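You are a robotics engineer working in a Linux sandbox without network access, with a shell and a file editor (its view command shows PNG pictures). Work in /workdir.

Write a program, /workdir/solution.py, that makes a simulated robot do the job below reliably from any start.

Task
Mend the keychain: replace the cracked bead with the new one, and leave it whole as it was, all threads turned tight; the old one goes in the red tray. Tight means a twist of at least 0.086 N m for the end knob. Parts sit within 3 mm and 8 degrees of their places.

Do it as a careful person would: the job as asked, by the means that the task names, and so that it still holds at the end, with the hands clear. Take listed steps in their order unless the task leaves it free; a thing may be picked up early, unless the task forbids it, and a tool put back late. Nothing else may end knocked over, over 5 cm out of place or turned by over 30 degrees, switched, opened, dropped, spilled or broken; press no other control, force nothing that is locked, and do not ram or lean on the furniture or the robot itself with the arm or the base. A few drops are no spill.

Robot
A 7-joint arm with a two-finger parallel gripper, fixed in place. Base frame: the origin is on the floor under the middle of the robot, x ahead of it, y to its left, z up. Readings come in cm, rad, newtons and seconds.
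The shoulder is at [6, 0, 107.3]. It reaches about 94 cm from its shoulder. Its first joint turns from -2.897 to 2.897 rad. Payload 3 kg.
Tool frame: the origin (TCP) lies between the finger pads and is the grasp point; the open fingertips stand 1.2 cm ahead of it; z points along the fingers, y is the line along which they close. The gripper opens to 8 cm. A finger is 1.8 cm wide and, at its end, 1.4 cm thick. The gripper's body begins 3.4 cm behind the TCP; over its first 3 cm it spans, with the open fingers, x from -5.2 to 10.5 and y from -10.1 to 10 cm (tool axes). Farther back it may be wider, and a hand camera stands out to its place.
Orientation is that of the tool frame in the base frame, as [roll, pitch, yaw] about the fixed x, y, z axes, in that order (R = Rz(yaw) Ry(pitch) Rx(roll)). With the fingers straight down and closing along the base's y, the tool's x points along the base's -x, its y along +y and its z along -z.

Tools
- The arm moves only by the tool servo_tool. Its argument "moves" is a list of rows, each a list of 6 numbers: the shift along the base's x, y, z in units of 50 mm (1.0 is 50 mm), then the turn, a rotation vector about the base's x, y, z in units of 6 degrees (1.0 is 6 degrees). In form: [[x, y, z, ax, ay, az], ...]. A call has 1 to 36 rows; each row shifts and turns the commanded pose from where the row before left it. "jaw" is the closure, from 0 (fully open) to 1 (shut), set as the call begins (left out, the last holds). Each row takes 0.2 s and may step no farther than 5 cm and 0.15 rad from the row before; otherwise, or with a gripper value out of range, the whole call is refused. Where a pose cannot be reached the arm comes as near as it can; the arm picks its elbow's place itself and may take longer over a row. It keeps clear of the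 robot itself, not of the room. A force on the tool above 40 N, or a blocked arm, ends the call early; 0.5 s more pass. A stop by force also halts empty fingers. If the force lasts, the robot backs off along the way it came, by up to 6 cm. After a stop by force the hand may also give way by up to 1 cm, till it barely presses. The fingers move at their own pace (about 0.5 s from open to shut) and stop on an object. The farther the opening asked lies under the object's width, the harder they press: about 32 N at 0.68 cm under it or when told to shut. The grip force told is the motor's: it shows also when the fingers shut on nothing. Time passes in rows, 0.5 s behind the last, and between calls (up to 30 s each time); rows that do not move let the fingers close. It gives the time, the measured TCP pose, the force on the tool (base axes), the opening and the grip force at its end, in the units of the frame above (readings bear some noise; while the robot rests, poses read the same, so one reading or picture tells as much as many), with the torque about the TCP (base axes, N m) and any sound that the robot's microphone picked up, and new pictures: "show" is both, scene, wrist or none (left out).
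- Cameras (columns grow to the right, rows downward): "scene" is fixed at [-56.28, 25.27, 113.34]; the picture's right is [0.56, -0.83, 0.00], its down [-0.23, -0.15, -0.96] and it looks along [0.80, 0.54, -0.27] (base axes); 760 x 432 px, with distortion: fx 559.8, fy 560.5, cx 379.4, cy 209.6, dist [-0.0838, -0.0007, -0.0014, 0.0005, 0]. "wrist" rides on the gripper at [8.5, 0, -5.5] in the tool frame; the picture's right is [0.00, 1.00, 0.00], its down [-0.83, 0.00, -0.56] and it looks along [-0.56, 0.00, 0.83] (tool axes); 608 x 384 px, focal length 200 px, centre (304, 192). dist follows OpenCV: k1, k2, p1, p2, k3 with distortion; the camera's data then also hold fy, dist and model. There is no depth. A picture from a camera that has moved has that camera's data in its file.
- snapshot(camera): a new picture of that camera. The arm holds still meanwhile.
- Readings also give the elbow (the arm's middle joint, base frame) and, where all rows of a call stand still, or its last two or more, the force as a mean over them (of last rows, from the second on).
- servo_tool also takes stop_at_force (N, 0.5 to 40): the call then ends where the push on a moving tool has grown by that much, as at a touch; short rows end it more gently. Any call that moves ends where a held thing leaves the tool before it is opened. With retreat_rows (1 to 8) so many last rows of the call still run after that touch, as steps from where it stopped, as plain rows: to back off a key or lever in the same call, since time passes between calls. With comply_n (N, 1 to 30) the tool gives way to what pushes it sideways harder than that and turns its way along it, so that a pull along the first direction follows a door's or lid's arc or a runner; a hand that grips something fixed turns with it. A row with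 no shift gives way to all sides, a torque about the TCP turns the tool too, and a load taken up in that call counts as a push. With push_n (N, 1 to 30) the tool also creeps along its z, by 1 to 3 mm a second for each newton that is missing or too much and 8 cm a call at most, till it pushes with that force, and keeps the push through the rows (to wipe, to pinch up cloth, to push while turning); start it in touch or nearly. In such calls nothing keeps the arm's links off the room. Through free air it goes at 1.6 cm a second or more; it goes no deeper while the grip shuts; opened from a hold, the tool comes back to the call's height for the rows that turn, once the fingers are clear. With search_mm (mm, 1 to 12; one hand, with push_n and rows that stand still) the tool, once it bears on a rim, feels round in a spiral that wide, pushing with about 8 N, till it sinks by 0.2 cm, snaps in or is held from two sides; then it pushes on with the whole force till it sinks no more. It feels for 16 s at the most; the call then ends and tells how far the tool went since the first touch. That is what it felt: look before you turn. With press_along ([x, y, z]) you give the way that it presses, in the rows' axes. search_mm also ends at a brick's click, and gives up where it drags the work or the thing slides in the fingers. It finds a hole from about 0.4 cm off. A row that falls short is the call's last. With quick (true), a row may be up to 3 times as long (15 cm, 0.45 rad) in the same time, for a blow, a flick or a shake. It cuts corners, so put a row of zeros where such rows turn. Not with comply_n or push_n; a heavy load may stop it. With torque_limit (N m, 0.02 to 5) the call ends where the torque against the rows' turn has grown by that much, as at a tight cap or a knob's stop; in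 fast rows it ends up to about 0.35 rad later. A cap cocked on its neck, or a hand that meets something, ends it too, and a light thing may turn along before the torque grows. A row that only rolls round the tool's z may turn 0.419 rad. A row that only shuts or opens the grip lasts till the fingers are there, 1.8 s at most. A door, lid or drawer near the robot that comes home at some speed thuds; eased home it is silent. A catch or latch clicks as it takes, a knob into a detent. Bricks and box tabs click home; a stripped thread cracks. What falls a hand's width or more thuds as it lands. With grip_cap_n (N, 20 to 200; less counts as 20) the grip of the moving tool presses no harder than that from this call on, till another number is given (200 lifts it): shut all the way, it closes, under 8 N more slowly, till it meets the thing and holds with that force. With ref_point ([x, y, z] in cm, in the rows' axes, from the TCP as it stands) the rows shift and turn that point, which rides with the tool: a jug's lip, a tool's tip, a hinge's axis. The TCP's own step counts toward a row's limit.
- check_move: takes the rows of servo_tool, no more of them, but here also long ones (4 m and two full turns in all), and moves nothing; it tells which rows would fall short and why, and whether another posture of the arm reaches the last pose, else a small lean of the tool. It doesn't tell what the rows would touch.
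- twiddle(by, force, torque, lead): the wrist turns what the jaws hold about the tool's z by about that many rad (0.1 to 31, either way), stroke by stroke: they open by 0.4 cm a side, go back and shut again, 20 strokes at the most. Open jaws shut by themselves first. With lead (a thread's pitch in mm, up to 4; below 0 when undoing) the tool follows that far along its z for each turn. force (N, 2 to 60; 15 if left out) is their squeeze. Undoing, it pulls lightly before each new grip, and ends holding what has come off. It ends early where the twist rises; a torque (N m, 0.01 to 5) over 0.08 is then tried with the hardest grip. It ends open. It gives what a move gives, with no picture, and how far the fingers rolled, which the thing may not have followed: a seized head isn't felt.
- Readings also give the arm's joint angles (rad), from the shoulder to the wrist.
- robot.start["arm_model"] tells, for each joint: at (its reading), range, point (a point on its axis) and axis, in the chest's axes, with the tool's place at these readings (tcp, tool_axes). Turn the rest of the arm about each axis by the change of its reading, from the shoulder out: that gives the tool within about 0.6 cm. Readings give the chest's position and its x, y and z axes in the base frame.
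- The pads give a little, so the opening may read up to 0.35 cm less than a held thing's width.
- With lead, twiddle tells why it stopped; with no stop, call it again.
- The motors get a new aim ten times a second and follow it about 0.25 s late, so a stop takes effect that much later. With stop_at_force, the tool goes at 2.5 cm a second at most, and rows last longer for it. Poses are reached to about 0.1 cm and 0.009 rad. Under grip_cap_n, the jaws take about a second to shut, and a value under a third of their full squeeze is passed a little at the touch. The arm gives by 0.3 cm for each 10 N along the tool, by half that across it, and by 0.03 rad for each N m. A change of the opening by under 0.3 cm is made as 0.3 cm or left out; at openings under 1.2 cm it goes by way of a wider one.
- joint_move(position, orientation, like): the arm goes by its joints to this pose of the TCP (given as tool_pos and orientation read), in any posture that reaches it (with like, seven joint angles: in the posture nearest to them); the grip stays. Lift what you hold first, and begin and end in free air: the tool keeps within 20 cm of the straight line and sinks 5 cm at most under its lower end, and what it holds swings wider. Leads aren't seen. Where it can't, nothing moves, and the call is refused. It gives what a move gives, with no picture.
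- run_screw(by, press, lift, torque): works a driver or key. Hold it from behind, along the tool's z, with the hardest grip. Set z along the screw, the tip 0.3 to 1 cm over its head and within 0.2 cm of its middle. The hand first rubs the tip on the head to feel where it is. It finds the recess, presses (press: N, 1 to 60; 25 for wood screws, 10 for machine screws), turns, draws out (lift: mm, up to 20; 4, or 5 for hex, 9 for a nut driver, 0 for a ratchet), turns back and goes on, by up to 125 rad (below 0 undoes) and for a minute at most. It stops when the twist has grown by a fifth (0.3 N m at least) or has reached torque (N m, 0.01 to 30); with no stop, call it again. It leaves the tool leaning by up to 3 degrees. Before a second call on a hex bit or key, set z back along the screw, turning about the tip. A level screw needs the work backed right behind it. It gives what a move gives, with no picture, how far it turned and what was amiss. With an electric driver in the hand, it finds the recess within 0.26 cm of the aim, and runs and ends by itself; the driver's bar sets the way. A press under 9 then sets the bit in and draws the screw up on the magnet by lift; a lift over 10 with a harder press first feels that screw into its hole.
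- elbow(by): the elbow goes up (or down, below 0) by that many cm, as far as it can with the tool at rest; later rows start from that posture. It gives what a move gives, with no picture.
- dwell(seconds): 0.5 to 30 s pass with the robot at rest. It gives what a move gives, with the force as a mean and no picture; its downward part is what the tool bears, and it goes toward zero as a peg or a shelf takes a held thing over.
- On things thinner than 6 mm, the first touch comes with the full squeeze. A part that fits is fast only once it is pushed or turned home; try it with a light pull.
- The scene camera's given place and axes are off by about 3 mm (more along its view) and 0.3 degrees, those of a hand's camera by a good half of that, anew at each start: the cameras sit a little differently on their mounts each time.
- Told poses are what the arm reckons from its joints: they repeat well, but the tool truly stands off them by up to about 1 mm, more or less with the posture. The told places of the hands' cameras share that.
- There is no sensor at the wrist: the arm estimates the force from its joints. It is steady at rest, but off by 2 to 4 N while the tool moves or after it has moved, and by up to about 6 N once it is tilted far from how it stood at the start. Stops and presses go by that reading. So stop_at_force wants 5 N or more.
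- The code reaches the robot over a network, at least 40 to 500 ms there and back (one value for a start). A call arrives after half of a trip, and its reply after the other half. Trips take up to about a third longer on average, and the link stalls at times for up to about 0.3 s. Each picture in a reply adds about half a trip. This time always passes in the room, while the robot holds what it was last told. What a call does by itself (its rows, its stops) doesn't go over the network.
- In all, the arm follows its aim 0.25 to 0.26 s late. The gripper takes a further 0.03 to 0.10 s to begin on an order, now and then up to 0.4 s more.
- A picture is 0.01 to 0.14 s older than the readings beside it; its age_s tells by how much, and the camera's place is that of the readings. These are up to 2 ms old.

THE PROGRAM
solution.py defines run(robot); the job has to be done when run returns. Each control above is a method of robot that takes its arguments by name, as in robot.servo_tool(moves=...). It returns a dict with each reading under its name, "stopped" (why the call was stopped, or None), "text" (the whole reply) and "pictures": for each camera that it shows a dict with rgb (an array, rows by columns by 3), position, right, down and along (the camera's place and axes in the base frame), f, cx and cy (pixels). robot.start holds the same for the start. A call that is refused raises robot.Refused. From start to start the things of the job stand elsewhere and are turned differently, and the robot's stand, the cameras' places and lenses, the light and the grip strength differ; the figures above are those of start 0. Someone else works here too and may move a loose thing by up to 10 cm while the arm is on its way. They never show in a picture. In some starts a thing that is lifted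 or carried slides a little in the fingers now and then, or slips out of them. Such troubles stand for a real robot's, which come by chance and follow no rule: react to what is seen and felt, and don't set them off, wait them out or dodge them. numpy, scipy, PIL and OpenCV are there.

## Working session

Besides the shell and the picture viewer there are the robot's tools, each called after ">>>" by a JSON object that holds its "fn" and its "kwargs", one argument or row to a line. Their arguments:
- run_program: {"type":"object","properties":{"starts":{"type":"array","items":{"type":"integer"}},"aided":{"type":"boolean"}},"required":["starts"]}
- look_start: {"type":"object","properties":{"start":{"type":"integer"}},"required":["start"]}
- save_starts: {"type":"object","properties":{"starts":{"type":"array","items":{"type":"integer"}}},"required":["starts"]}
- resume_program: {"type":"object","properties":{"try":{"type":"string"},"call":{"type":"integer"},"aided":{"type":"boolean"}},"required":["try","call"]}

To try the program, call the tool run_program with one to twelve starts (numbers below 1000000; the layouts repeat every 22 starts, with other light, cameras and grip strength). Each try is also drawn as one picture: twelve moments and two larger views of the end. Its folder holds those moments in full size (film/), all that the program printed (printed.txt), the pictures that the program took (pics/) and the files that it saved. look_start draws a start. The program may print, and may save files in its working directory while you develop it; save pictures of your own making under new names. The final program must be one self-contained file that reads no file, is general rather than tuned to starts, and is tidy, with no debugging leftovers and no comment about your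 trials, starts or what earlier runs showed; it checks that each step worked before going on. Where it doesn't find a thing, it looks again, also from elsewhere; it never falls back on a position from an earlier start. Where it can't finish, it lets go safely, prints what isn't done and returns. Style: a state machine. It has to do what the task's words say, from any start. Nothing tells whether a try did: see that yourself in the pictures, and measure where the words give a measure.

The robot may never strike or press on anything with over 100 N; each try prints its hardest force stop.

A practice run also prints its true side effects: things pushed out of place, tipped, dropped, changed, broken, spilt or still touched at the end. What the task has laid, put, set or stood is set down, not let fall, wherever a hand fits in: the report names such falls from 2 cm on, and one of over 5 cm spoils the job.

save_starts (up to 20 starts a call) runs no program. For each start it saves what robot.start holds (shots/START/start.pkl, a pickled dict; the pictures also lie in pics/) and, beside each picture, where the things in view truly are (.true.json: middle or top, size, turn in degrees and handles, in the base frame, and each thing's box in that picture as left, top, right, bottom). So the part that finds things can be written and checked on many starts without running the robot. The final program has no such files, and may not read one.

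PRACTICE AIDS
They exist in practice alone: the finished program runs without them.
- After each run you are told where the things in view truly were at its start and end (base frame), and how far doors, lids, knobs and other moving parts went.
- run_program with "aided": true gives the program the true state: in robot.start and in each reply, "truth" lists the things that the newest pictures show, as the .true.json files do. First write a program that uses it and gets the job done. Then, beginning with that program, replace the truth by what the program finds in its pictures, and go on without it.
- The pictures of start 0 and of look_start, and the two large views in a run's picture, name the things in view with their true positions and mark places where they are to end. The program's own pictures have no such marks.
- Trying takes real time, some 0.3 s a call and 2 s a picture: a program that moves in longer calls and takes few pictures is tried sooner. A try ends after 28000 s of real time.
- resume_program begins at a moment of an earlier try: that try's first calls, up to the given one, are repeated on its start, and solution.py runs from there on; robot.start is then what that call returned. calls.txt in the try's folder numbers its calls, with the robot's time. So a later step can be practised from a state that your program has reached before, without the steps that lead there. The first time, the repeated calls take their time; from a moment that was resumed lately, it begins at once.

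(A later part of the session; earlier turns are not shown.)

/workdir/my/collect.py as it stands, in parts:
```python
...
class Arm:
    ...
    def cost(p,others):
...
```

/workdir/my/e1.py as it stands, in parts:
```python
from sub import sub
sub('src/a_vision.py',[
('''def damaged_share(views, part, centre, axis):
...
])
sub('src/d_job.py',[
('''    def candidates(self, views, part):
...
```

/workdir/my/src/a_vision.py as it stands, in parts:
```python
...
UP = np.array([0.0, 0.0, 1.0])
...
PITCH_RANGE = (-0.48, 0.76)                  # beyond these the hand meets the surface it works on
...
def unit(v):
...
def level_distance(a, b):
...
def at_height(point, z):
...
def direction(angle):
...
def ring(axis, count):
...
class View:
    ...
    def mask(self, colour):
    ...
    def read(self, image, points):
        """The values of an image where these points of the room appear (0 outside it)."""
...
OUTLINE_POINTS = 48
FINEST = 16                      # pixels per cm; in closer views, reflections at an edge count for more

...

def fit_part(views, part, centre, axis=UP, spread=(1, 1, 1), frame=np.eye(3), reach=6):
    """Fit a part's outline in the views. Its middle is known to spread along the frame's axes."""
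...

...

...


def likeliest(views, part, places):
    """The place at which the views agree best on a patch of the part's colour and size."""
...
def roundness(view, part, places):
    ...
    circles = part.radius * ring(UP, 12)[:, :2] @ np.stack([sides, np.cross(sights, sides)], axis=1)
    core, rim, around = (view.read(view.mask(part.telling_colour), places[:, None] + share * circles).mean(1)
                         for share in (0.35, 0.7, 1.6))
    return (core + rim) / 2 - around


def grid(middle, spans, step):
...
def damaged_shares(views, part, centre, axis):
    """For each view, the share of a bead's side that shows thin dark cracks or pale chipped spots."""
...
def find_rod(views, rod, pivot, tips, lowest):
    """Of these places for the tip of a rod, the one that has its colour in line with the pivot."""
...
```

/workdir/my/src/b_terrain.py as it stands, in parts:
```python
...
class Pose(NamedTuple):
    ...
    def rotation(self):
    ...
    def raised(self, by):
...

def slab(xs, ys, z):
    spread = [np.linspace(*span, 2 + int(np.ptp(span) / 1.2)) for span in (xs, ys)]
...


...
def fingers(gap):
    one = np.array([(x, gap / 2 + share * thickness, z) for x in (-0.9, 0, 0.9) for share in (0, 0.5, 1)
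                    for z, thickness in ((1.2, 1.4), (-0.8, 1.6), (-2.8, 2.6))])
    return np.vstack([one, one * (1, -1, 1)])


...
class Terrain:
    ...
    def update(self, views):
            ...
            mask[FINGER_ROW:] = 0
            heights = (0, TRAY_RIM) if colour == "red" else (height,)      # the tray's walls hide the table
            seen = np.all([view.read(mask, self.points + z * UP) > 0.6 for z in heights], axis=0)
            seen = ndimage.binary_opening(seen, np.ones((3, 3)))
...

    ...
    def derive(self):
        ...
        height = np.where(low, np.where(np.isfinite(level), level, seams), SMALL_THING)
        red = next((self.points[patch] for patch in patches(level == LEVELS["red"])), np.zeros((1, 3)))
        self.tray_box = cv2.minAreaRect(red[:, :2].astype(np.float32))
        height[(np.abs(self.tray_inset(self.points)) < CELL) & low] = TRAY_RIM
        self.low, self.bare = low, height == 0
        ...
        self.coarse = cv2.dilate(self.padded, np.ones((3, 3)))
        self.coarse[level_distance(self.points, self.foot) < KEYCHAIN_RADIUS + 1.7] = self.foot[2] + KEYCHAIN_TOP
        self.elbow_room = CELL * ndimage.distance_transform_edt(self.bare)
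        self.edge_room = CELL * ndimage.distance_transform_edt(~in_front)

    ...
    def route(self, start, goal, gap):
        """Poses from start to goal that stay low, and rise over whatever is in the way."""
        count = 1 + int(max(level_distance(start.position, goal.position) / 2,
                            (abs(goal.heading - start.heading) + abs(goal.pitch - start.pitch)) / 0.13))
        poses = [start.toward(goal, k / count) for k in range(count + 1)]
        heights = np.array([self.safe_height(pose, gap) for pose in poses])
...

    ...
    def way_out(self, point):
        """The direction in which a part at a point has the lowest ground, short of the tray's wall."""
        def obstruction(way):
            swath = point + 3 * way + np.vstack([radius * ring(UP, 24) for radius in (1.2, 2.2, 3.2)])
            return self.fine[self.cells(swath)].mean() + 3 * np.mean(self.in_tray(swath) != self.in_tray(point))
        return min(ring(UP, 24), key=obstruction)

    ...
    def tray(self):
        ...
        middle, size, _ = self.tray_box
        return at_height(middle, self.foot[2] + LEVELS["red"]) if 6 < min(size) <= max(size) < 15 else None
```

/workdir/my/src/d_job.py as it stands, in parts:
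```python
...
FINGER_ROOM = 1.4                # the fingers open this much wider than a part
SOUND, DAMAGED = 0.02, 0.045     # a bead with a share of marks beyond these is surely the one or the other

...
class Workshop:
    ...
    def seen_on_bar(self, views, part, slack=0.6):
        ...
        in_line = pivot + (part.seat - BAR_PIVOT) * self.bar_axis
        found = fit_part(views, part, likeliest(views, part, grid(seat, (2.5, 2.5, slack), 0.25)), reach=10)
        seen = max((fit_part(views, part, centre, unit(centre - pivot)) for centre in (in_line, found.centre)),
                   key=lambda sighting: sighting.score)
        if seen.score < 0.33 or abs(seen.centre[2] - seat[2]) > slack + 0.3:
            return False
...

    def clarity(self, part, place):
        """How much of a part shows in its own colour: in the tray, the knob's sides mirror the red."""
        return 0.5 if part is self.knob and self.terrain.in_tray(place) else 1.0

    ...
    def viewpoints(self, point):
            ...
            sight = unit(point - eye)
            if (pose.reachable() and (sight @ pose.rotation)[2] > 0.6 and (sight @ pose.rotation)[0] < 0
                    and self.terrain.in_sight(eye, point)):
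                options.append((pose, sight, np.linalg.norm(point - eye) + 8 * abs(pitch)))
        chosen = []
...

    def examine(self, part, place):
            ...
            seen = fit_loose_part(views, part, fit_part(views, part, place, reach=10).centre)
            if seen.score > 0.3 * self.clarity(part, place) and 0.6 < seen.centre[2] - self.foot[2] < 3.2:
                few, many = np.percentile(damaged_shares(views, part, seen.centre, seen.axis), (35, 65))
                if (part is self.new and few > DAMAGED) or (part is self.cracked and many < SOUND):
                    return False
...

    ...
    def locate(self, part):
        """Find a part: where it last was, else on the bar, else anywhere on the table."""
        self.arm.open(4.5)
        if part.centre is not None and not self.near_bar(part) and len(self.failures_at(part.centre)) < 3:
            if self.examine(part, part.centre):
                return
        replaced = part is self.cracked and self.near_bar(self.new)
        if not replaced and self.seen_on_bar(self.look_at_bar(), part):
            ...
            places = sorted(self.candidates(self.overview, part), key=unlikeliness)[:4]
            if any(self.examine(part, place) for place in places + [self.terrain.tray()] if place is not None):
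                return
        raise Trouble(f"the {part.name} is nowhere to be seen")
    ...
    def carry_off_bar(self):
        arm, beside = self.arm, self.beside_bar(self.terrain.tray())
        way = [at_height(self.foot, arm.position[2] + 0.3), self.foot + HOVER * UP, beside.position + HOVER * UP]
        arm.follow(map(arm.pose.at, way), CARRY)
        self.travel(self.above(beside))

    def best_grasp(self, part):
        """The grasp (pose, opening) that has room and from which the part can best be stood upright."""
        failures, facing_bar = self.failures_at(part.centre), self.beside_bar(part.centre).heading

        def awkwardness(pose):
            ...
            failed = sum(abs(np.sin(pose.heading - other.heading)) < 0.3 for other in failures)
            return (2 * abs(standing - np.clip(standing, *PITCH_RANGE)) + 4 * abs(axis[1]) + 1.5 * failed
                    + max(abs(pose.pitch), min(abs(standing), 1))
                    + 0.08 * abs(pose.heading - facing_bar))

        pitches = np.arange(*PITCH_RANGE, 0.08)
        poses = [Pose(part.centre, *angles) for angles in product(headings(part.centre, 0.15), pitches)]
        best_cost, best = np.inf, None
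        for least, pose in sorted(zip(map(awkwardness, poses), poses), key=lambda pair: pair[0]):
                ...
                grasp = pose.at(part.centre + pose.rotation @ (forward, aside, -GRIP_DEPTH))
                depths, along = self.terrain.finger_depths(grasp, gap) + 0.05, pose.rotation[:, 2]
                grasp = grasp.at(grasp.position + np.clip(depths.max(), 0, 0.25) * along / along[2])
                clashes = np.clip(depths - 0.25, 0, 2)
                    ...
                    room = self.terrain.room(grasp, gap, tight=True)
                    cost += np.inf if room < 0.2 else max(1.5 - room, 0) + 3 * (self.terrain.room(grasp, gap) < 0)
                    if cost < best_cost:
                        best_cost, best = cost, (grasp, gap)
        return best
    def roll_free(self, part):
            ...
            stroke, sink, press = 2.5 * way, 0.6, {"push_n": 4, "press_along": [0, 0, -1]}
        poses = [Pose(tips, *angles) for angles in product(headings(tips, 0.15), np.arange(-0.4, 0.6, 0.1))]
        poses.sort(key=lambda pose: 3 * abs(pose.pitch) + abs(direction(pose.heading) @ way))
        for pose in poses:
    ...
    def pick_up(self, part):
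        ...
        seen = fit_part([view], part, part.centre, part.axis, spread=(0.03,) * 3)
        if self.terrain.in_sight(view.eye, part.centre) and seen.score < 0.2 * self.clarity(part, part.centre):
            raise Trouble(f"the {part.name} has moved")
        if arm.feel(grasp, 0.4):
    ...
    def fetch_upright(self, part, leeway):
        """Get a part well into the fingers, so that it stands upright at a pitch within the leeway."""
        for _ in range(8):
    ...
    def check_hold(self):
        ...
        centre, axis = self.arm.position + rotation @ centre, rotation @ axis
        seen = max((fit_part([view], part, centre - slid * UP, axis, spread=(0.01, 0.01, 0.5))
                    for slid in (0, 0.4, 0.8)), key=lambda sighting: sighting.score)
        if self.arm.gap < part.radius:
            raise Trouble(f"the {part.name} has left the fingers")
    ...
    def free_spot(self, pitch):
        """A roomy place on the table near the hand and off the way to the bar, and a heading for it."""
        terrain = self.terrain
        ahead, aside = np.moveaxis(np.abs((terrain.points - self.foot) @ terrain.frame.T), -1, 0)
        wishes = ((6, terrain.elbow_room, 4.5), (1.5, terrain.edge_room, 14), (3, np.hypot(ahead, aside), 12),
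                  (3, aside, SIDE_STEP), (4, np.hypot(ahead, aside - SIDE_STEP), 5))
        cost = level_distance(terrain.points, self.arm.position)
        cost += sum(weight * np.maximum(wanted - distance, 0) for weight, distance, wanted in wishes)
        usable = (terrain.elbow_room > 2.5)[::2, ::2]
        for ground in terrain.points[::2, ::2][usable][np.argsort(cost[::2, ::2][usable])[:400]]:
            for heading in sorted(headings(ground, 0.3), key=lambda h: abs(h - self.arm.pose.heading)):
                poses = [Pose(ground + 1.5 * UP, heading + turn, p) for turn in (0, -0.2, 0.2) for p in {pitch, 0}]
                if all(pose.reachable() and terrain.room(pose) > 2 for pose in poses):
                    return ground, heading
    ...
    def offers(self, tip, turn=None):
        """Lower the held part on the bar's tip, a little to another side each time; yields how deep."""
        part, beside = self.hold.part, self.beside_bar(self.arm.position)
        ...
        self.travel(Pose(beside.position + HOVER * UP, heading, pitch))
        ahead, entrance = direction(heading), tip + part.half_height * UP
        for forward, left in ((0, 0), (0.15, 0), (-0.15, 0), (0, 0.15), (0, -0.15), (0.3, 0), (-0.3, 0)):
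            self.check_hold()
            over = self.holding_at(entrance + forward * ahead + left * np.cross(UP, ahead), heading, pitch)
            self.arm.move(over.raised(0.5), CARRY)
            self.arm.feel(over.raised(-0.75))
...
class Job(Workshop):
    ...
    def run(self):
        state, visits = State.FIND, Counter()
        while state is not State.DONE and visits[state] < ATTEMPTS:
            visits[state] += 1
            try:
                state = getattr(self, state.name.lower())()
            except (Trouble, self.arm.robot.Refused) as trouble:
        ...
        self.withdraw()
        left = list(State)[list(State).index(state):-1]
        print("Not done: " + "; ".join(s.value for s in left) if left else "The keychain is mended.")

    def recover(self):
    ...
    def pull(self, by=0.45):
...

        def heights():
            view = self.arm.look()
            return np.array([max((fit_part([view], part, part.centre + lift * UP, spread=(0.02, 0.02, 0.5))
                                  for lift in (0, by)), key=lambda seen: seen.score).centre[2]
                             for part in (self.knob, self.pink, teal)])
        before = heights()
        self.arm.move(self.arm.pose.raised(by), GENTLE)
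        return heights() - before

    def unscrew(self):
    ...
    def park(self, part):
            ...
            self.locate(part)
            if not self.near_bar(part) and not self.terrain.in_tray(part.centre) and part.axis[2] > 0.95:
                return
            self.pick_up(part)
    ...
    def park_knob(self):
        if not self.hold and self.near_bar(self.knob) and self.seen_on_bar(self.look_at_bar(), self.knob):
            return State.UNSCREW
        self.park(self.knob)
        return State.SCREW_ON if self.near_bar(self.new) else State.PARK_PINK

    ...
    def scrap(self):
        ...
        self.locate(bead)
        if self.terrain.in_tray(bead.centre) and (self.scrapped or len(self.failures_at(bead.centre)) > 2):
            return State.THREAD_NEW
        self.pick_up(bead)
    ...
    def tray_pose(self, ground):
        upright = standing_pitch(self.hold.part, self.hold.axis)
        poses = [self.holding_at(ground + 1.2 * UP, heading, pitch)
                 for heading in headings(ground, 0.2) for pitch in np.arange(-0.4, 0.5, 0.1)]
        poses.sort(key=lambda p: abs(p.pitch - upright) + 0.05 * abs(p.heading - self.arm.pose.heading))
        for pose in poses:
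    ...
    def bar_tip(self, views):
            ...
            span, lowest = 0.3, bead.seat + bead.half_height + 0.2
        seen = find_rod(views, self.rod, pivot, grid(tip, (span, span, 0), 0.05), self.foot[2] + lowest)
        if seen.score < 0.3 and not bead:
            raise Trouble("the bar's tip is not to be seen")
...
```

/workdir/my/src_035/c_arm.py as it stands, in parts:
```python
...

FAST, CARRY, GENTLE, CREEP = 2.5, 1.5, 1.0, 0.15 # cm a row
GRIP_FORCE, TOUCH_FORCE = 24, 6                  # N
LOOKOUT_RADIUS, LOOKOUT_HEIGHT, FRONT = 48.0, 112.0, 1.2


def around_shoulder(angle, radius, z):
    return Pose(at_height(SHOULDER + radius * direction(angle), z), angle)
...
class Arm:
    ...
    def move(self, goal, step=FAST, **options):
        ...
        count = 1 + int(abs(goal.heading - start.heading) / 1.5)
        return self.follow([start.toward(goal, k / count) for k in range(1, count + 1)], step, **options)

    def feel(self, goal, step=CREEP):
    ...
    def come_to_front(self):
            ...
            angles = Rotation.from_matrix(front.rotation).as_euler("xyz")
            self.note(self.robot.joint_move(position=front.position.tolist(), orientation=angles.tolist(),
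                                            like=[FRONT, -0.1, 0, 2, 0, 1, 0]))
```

```bash
cd /workdir/my; cp -r src src_037; cat > e2.py <<'E'
from sub import sub
sub('src/a_vision.py',[
('FINEST = 16                      # pixels per cm; in closer views, reflections at an edge count for more',
 'FINEST = 16                      # pixels per cm; closer views are no better, as edges mirror things'),
('''    core, rim, around = (view.read(view.mask(part.telling_colour), places[:, None] + share * circles).mean(1)
                         for share in (0.35, 0.7, 1.6))''',
'''    mask = view.mask(part.telling_colour)
    core, rim, around = (view.read(mask, places[:, None] + share * circles).mean(1)
                         for share in (0.35, 0.7, 1.6))'''),
])
sub('src/b_terrain.py',[
('''    one = np.array([(x, gap / 2 + share * thickness, z) for x in (-0.9, 0, 0.9) for share in (0, 0.5, 1)
                    for z, thickness in ((1.2, 1.4), (-0.8, 1.6), (-2.8, 2.6))])''',
'''    """Points on both fingers, in the tool frame."""
    one = np.array([(x, gap / 2 + share * thickness, z)
                    for x in (-0.9, 0, 0.9) for share in (0, 0.5, 1)
                    for z, thickness in ((1.2, 1.4), (-0.8, 1.6), (-2.8, 2.6))])'''),
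('''            heights = (0, TRAY_RIM) if colour == "red" else (height,)      # the tray's walls hide the table
''','''            heights = (0, TRAY_RIM) if colour == "red" else (height,)      # walls hide the table
'''),
('''        red = next((self.points[patch] for patch in patches(level == LEVELS["red"])), np.zeros((1, 3)))
        self.tray_box = cv2.minAreaRect(red[:, :2].astype(np.float32))
''','''        red = next(patches(level == LEVELS["red"]), None)
        floor = np.zeros((1, 2)) if red is None else self.points[red][:, :2]
        self.tray_box = cv2.minAreaRect(floor.astype(np.float32))
'''),
('''        self.coarse[level_distance(self.points, self.foot) < KEYCHAIN_RADIUS + 1.7] = self.foot[2] + KEYCHAIN_TOP
''','''        by_keychain = level_distance(self.points, self.foot) < KEYCHAIN_RADIUS + 1.7
        self.coarse[by_keychain] = self.foot[2] + KEYCHAIN_TOP
'''),
('''        count = 1 + int(max(level_distance(start.position, goal.position) / 2,
                            (abs(goal.heading - start.heading) + abs(goal.pitch - start.pitch)) / 0.13))
''','''        turn = abs(goal.heading - start.heading) + abs(goal.pitch - start.pitch)
        count = 1 + int(max(level_distance(start.position, goal.position) / 2, turn / 0.13))
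'''),
('''        """The direction in which a part at a point has the lowest ground, short of the tray's wall."""
        def obstruction(way):
            swath = point + 3 * way + np.vstack([radius * ring(UP, 24) for radius in (1.2, 2.2, 3.2)])
            return self.fine[self.cells(swath)].mean() + 3 * np.mean(self.in_tray(swath) != self.in_tray(point))
''','''        """The direction from a point that has the lowest ground, short of the tray's wall."""
        def obstruction(way):
            swath = point + 3 * way + np.vstack([r * ring(UP, 24) for r in (1.2, 2.2, 3.2)])
            past_wall = self.in_tray(swath) != self.in_tray(point)
            return np.mean(self.fine[self.cells(swath)] + 3 * past_wall)
'''),
('''        return at_height(middle, self.foot[2] + LEVELS["red"]) if 6 < min(size) <= max(size) < 15 else None
''','''        plausible = 6 < min(size) and max(size) < 15
        return at_height(middle, self.foot[2] + LEVELS["red"]) if plausible else None
'''),
])
sub('src/c_arm.py',[
('''        return self.follow([start.toward(goal, k / count) for k in range(1, count + 1)], step, **options)
''','''        poses = [start.toward(goal, k / count) for k in range(1, count + 1)]
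        return self.follow(poses, step, **options)
'''),
('''            self.note(self.robot.joint_move(position=front.position.tolist(), orientation=angles.tolist(),
                                            like=[FRONT, -0.1, 0, 2, 0, 1, 0]))''',
'''            self.note(self.robot.joint_move(position=front.position.tolist(),
                                            orientation=angles.tolist(), like=ELBOW_UP))'''),
('''FAST, CARRY, GENTLE, CREEP = 2.5, 1.5, 1.0, 0.15 # cm a row
GRIP_FORCE, TOUCH_FORCE = 24, 6                  # N
LOOKOUT_RADIUS, LOOKOUT_HEIGHT, FRONT = 48.0, 112.0, 1.2
''','''FAST, CARRY, GENTLE, CREEP = 2.5, 1.5, 1.0, 0.15     # cm a row
GRIP_FORCE, TOUCH_FORCE = 24, 6                      # N
FRONT = 1.2                                          # the azimuth at which the search begins
LOOKOUT_RADIUS, LOOKOUT_HEIGHT = 48.0, 112.0
ELBOW_UP = [FRONT, -0.1, 0, 2, 0, 1, 0]              # joint angles
'''),
])
sub('src/d_job.py',[
('SOUND, DAMAGED = 0.02, 0.045     # a bead with a share of marks beyond these is surely the one or the other',
 'SOUND, DAMAGED = 0.02, 0.045     # shares of marks beyond which a bead is surely sound, or damaged'),
('''        found = fit_part(views, part, likeliest(views, part, grid(seat, (2.5, 2.5, slack), 0.25)), reach=10)
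        seen = max((fit_part(views, part, centre, unit(centre - pivot)) for centre in (in_line, found.centre)),
                   key=lambda sighting: sighting.score)
''','''        rough = likeliest(views, part, grid(seat, (2.5, 2.5, slack), 0.25))
        guesses = in_line, fit_part(views, part, rough, reach=10).centre
        seen = best_of(fit_part(views, part, centre, unit(centre - pivot)) for centre in guesses)
'''),
('''        """How much of a part shows in its own colour: in the tray, the knob's sides mirror the red."""''',
 '''        """How much of a part shows in its own colour: in the tray, the knob mirrors the red."""'''),
('''            if (pose.reachable() and (sight @ pose.rotation)[2] > 0.6 and (sight @ pose.rotation)[0] < 0
                    and self.terrain.in_sight(eye, point)):
''','''            back, _, along = sight @ pose.rotation
            if pose.reachable() and along > 0.6 and back < 0 and self.terrain.in_sight(eye, point):
'''),
('''            if seen.score > 0.3 * self.clarity(part, place) and 0.6 < seen.centre[2] - self.foot[2] < 3.2:
                few, many = np.percentile(damaged_shares(views, part, seen.centre, seen.axis), (35, 65))
''','''            lying = 0.6 < seen.centre[2] - self.foot[2] < 3.2
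            if lying and seen.score > 0.3 * self.clarity(part, place):
                marks = damaged_shares(views, part, seen.centre, seen.axis)
                few, many = np.percentile(marks, (35, 65))
'''),
('''        """Find a part: where it last was, else on the bar, else anywhere on the table."""
        self.arm.open(4.5)
        if part.centre is not None and not self.near_bar(part) and len(self.failures_at(part.centre)) < 3:
            if self.examine(part, part.centre):
                return
''','''        """Find a part: where it last was, else on the bar, else on the table or in the tray."""
        self.arm.open(4.5)
        if part.centre is not None and not self.near_bar(part):
            if len(self.failures_at(part.centre)) < 3 and self.examine(part, part.centre):
                return
'''),
('''            if any(self.examine(part, place) for place in places + [self.terrain.tray()] if place is not None):
''','''            places.append(self.terrain.tray())
            if any(self.examine(part, place) for place in places if place is not None):
'''),
('''        way = [at_height(self.foot, arm.position[2] + 0.3), self.foot + HOVER * UP, beside.position + HOVER * UP]
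''','''        way = [at_height(self.foot, arm.position[2] + 0.3),
               self.foot + HOVER * UP, beside.position + HOVER * UP]
'''),
('''        """The grasp (pose, opening) that has room and from which the part can best be stood upright."""''',
 '''        """The grasp (pose, opening) that has room and best lets the part be stood upright."""'''),
('''            return (2 * abs(standing - np.clip(standing, *PITCH_RANGE)) + 4 * abs(axis[1]) + 1.5 * failed
                    + max(abs(pose.pitch), min(abs(standing), 1))
''','''            return (2 * abs(standing - np.clip(standing, *PITCH_RANGE)) + 4 * abs(axis[1])
                    + max(abs(pose.pitch), min(abs(standing), 1)) + 1.5 * failed
'''),
('''        pitches = np.arange(*PITCH_RANGE, 0.08)
        poses = [Pose(part.centre, *angles) for angles in product(headings(part.centre, 0.15), pitches)]
''','''        poses = poses_at(part.centre, np.arange(*PITCH_RANGE, 0.08))
'''),
('''                    cost += np.inf if room < 0.2 else max(1.5 - room, 0) + 3 * (self.terrain.room(grasp, gap) < 0)
                    if cost < best_cost:
''','''                    cost += max(1.5 - room, 0) + 3 * (self.terrain.room(grasp, gap) < 0)
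                    if room >= 0.2 and cost < best_cost:
'''),
('''        poses = [Pose(tips, *angles) for angles in product(headings(tips, 0.15), np.arange(-0.4, 0.6, 0.1))]
''','''        poses = poses_at(tips, np.arange(-0.4, 0.6, 0.1))
'''),
('''        if self.terrain.in_sight(view.eye, part.centre) and seen.score < 0.2 * self.clarity(part, part.centre):
''','''        gone = seen.score < 0.2 * self.clarity(part, part.centre)
        if gone and self.terrain.in_sight(view.eye, part.centre):
'''),
('''        """Get a part well into the fingers, so that it stands upright at a pitch within the leeway."""''',
 '''        """Get a part well into the fingers, so that it stands upright at a pitch within leeway."""'''),
('''        seen = max((fit_part([view], part, centre - slid * UP, axis, spread=(0.01, 0.01, 0.5))
                    for slid in (0, 0.4, 0.8)), key=lambda sighting: sighting.score)
''','''        seen = best_of(fit_part([view], part, centre - slid * UP, axis, spread=(0.01, 0.01, 0.5))
                       for slid in (0, 0.4, 0.8))
'''),
('''        """A roomy place on the table near the hand and off the way to the bar, and a heading for it."""''',
 '''        """A roomy place on the table, near the hand and off the way to the bar, and a heading."""'''),
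('''        wishes = ((6, terrain.elbow_room, 4.5), (1.5, terrain.edge_room, 14), (3, np.hypot(ahead, aside), 12),
                  (3, aside, SIDE_STEP), (4, np.hypot(ahead, aside - SIDE_STEP), 5))
''','''        wishes = ((6, terrain.elbow_room, 4.5),                    # weight, distance, wanted
                  (1.5, terrain.edge_room, 14),
                  (3, np.hypot(ahead, aside), 12),
                  (3, aside, SIDE_STEP),
                  (4, np.hypot(ahead, aside - SIDE_STEP), 5))
'''),
('''        for ground in terrain.points[::2, ::2][usable][np.argsort(cost[::2, ::2][usable])[:400]]:
            for heading in sorted(headings(ground, 0.3), key=lambda h: abs(h - self.arm.pose.heading)):
                poses = [Pose(ground + 1.5 * UP, heading + turn, p) for turn in (0, -0.2, 0.2) for p in {pitch, 0}]
''','''        present = self.arm.pose.heading
        for ground in terrain.points[::2, ::2][usable][np.argsort(cost[::2, ::2][usable])[:400]]:
            for heading in sorted(headings(ground, 0.3), key=lambda h: abs(h - present)):
                poses = [Pose(ground + 1.5 * UP, heading + turn, lean)
                         for turn in (0, -0.2, 0.2) for lean in {pitch, 0}]
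'''),
('''        """Lower the held part on the bar's tip, a little to another side each time; yields how deep."""''',
 '''        """Lower the held part on the bar's tip, a little aside each time; yields how deep it got."""'''),
('''        ahead, entrance = direction(heading), tip + part.half_height * UP
        for forward, left in ((0, 0), (0.15, 0), (-0.15, 0), (0, 0.15), (0, -0.15), (0.3, 0), (-0.3, 0)):
            self.check_hold()
            over = self.holding_at(entrance + forward * ahead + left * np.cross(UP, ahead), heading, pitch)
''','''        sides = np.array([direction(heading), direction(heading + np.pi / 2)])
        for entrance in tip + part.half_height * UP + SEARCH @ sides:
            self.check_hold()
            over = self.holding_at(entrance, heading, pitch)
'''),
('''SOUND, DAMAGED =''','''SEARCH = 0.15 * np.array([(0, 0), (1, 0), (-1, 0), (0, 1), (0, -1), (2, 0), (-2, 0)])
SOUND, DAMAGED ='''),
('''        def heights():
            view = self.arm.look()
            return np.array([max((fit_part([view], part, part.centre + lift * UP, spread=(0.02, 0.02, 0.5))
                                  for lift in (0, by)), key=lambda seen: seen.score).centre[2]
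                             for part in (self.knob, self.pink, teal)])
        before = heights()
        self.arm.move(self.arm.pose.raised(by), GENTLE)
        return heights() - before
''','''        def height(view, part):
            return best_of(fit_part([view], part, part.centre + lift * UP, spread=(0.02, 0.02, 0.5))
                           for lift in (0, by)).centre[2]

        before = self.arm.look()
        self.arm.move(self.arm.pose.raised(by), GENTLE)
        after = self.arm.look()
        return [height(after, part) - height(before, part) for part in (self.knob, self.pink, teal)]
'''),
('''            if not self.near_bar(part) and not self.terrain.in_tray(part.centre) and part.axis[2] > 0.95:
''','''            on_table = not self.near_bar(part) and not self.terrain.in_tray(part.centre)
            if on_table and part.axis[2] > 0.95:
'''),
('''        if not self.hold and self.near_bar(self.knob) and self.seen_on_bar(self.look_at_bar(), self.knob):
            return State.UNSCREW
        self.park(self.knob)
''','''        knob = self.knob
        if not self.hold and self.near_bar(knob) and self.seen_on_bar(self.look_at_bar(), knob):
            return State.UNSCREW
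        self.park(knob)
'''),
('''        if self.terrain.in_tray(bead.centre) and (self.scrapped or len(self.failures_at(bead.centre)) > 2):
''','''        lodged = len(self.failures_at(bead.centre)) > 2
        if self.terrain.in_tray(bead.centre) and (self.scrapped or lodged):
'''),
('''        upright = standing_pitch(self.hold.part, self.hold.axis)
''','''        upright, present = standing_pitch(self.hold.part, self.hold.axis), self.arm.pose.heading
'''),
('0.05 * abs(p.heading - self.arm.pose.heading))','0.05 * abs(p.heading - present))'),
('''        seen = find_rod(views, self.rod, pivot, grid(tip, (span, span, 0), 0.05), self.foot[2] + lowest)
''','''        tips = grid(tip, (span, span, 0), 0.05)
        seen = find_rod(views, self.rod, pivot, tips, self.foot[2] + lowest)
'''),
('''        state, visits = State.FIND, Counter()
''','''        steps = {
            State.FIND: self.find,
            State.UNSCREW: self.unscrew,
            State.PARK_KNOB: self.park_knob,
            State.PARK_PINK: self.park_pink,
            State.SCRAP: self.scrap,
            State.THREAD_NEW: self.thread_new,
            State.THREAD_PINK: self.thread_pink,
            State.SCREW_ON: self.screw_on,
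            State.TIGHTEN: self.tighten,
            State.INSPECT: self.inspect,
        }
        state, visits = State.FIND, Counter()
'''),
('state = getattr(self, state.name.lower())()','state = steps[state]()'),
])
sub('src/a_vision.py',[('''def fit_part(views''','''def best_of(sightings):
    return max(sightings, key=lambda sighting: sighting.score)


def fit_part(views''')])
sub('src/b_terrain.py',[('''def slab(xs''','''def poses_at(point, pitches):
    return [Pose(point, heading, pitch) for heading in headings(point, 0.15) for pitch in pitches]


def slab(xs''')])
E
python e2.py;  for f in src/*.py; do awk -v f=$f 'length>100 {print f":"FNR": "$0}' $f; done
```

```text
src/a_vision.py:25: LEFTMOST_HIGH, LEFTMOST_LOW = 1.9, 2.2       # azimuths beyond which the elbow nears the robot's mast
src/a_vision.py:254:     planes = unit(np.c_[normals * view.focal, ((view.middle - pixels) * normals).sum(1)] @ view.axes)
src/a_vision.py:354:     """For each view, the share of a bead's side that shows thin dark cracks or pale chipped spots."""
src/b_terrain.py:124:         """A cell is as low as the lowest known thing seen on it, if the air over it is seen clear."""
src/b_terrain.py:216:         line = point + np.linspace(2.5, np.linalg.norm(eye - point), 30)[:, None] * unit(eye - point)
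src/c_arm.py:126:         """Bring the hand high up in front, by way of the side if the arm is hooked round the mast."""
src/c_arm.py:133:             way = [(angle, 53, 110) for angle in np.linspace(start, side, 5)[1:]] + [(side, 30, 121)]
src/d_job.py:7: HOVER, OVERVIEW = 17.4, 32.0     # heights of the TCP over the table for a look at the bar, and at all
src/d_job.py:23:     sure: bool                   # gripped squarely, so that it cannot have turned as the fingers shut
src/d_job.py:55:         """The pose on the table beside the bar, on a point's side of it, in which the hand faces it.
src/d_job.py:180:             offset, place = min(((level_distance(p, place), p) for p in self.candidates(views, part)),
src/d_job.py:211:         taken = [p.centre for p in (self.new, self.cracked) if p is not part and p.centre is not None]
src/d_job.py:283:                 if cost < best_cost and grasp.reachable() and not self.terrain.meets_tray(grasp, gap):
src/d_job.py:352:             if sure and abs(standing_pitch(part, axis)) <= leeway and abs(centre[0]) <= 0.15 + leeway:
src/d_job.py:406:         cost += sum(weight * np.maximum(wanted - distance, 0) for weight, distance, wanted in wishes)
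src/d_job.py:433:         """Lower the held part on the bar's tip, a little aside each time; yields how deep it got."""
src/d_job.py:500:         print("Not done: " + "; ".join(s.value for s in left) if left else "The keychain is mended.")
src/d_job.py:547:         self.foot = np.mean([part.centre - part.seat * UP for part in (self.knob, self.pink)], axis=0)
```

```bash
cd /workdir/my; cat > e3.py <<'E'
from sub import sub
sub('src/a_vision.py',[
("# azimuths beyond which the elbow nears the robot's mast","# azimuths beyond which the elbow nears the mast"),
('''    planes = unit(np.c_[normals * view.focal, ((view.middle - pixels) * normals).sum(1)] @ view.axes)
''','''    offsets = ((view.middle - pixels) * normals).sum(1)
    planes = unit(np.c_[normals * view.focal, offsets] @ view.axes)
'''),
("shows thin dark cracks or pale chipped spots.","shows thin dark cracks or pale chips."),
])
sub('src/b_terrain.py',[
("if the air over it is seen clear.","if the air over it is clear."),
('''        line = point + np.linspace(2.5, np.linalg.norm(eye - point), 30)[:, None] * unit(eye - point)
''','''        line = np.linspace(point + 2.5 * unit(eye - point), eye, 30)
'''),
])
sub('src/c_arm.py',[
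("Bring the hand high up in front, by way of the side if the arm is hooked round the mast.","Bring the hand high up in front; by way of the side if the arm is hooked round the mast."[:0]+"Bring the hand up in front, by way of the side if the arm is hooked round the mast."),
('''            way = [(angle, 53, 110) for angle in np.linspace(start, side, 5)[1:]] + [(side, 30, 121)]
            way += [(angle, 10, 121) for angle in np.linspace(side, FRONT, 4)] + [(FRONT, 30, 121)]
            for place in way:
''','''            outer = [(angle, 53, 110) for angle in np.linspace(start, side, 5)[1:]]
            inner = [(angle, 10, 121) for angle in np.linspace(side, FRONT, 4)]
            for place in (*outer, (side, 30, 121), *inner, (FRONT, 30, 121)):
'''),
])
sub('src/d_job.py',[
("# heights of the TCP over the table for a look at the bar, and at all","# the TCP's heights over the table for a look at the bar, or at all"),
("# gripped squarely, so that it cannot have turned as the fingers shut","# well seen and squarely gripped, so that its pose is known"),
("The pose on the table beside the bar, on a point's side of it, in which the hand faces it.","The pose on the table beside the bar, on a point's side, in which the hand faces it."),
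('''            offset, place = min(((level_distance(p, place), p) for p in self.candidates(views, part)),
                                key=lambda pair: pair[0], default=(np.inf, None))
''','''            found = [(level_distance(p, place), p) for p in self.candidates(views, part)]
            offset, place = min(found, key=lambda pair: pair[0], default=(np.inf, None))
'''),
('''        taken = [p.centre for p in (self.new, self.cracked) if p is not part and p.centre is not None]
''','''        taken = [bead.centre for bead in (self.new, self.cracked)
                 if bead is not part and bead.centre is not None]
'''),
('''                if cost < best_cost and grasp.reachable() and not self.terrain.meets_tray(grasp, gap):
                    room = self.terrain.room(grasp, gap, tight=True)
                    cost += max(1.5 - room, 0) + 3 * (self.terrain.room(grasp, gap) < 0)
                    if room >= 0.2 and cost < best_cost:
                        best_cost, best = cost, (grasp, gap)
''','''                if cost >= best_cost or not grasp.reachable() or terrain.meets_tray(grasp, gap):
                    continue
                room = terrain.room(grasp, gap, tight=True)
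                cost += max(1.5 - room, 0) + 3 * (terrain.room(grasp, gap) < 0)
                if room >= 0.2 and cost < best_cost:
                    best_cost, best = cost, (grasp, gap)
'''),
('''                depths, along = self.terrain.finger_depths(grasp, gap) + 0.05, pose.rotation[:, 2]
''','''                depths, along = terrain.finger_depths(grasp, gap) + 0.05, pose.rotation[:, 2]
'''),
('''        failures, facing_bar = self.failures_at(part.centre), self.beside_bar(part.centre).heading
''','''        terrain, failures = self.terrain, self.failures_at(part.centre)
        facing_bar = self.beside_bar(part.centre).heading
'''),
('''            if sure and abs(standing_pitch(part, axis)) <= leeway and abs(centre[0]) <= 0.15 + leeway:
''','''            if sure and max(abs(standing_pitch(part, axis)), abs(centre[0]) - 0.15) <= leeway:
'''),
("cost += sum(weight * np.maximum(wanted - distance, 0) for weight, distance, wanted in wishes)","cost += sum(weight * np.maximum(least - room, 0) for weight, room, least in wishes)"),
("# weight, distance, wanted","# weight, room, least room"),
("a little aside each time; yields how deep it got.","a little aside each time; yields the depth."),
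('''        left = list(State)[list(State).index(state):-1]
        print("Not done: " + "; ".join(s.value for s in left) if left else "The keychain is mended.")
''','''        left = [step.value for step in list(State)[list(State).index(state):-1]]
        print("Not done: " + "; ".join(left) if left else "The keychain is mended.")
'''),
('''        self.foot = np.mean([part.centre - part.seat * UP for part in (self.knob, self.pink)], axis=0)
''','''        self.foot = np.mean([p.centre - p.seat * UP for p in (self.knob, self.pink)], axis=0)
'''),
])
E
python e3.py;  for f in src/*.py; do awk -v f=$f 'length>100 {print f":"FNR": "$0}' $f; done; ./build.sh dev
```

```text
1613 ../solution.py
```

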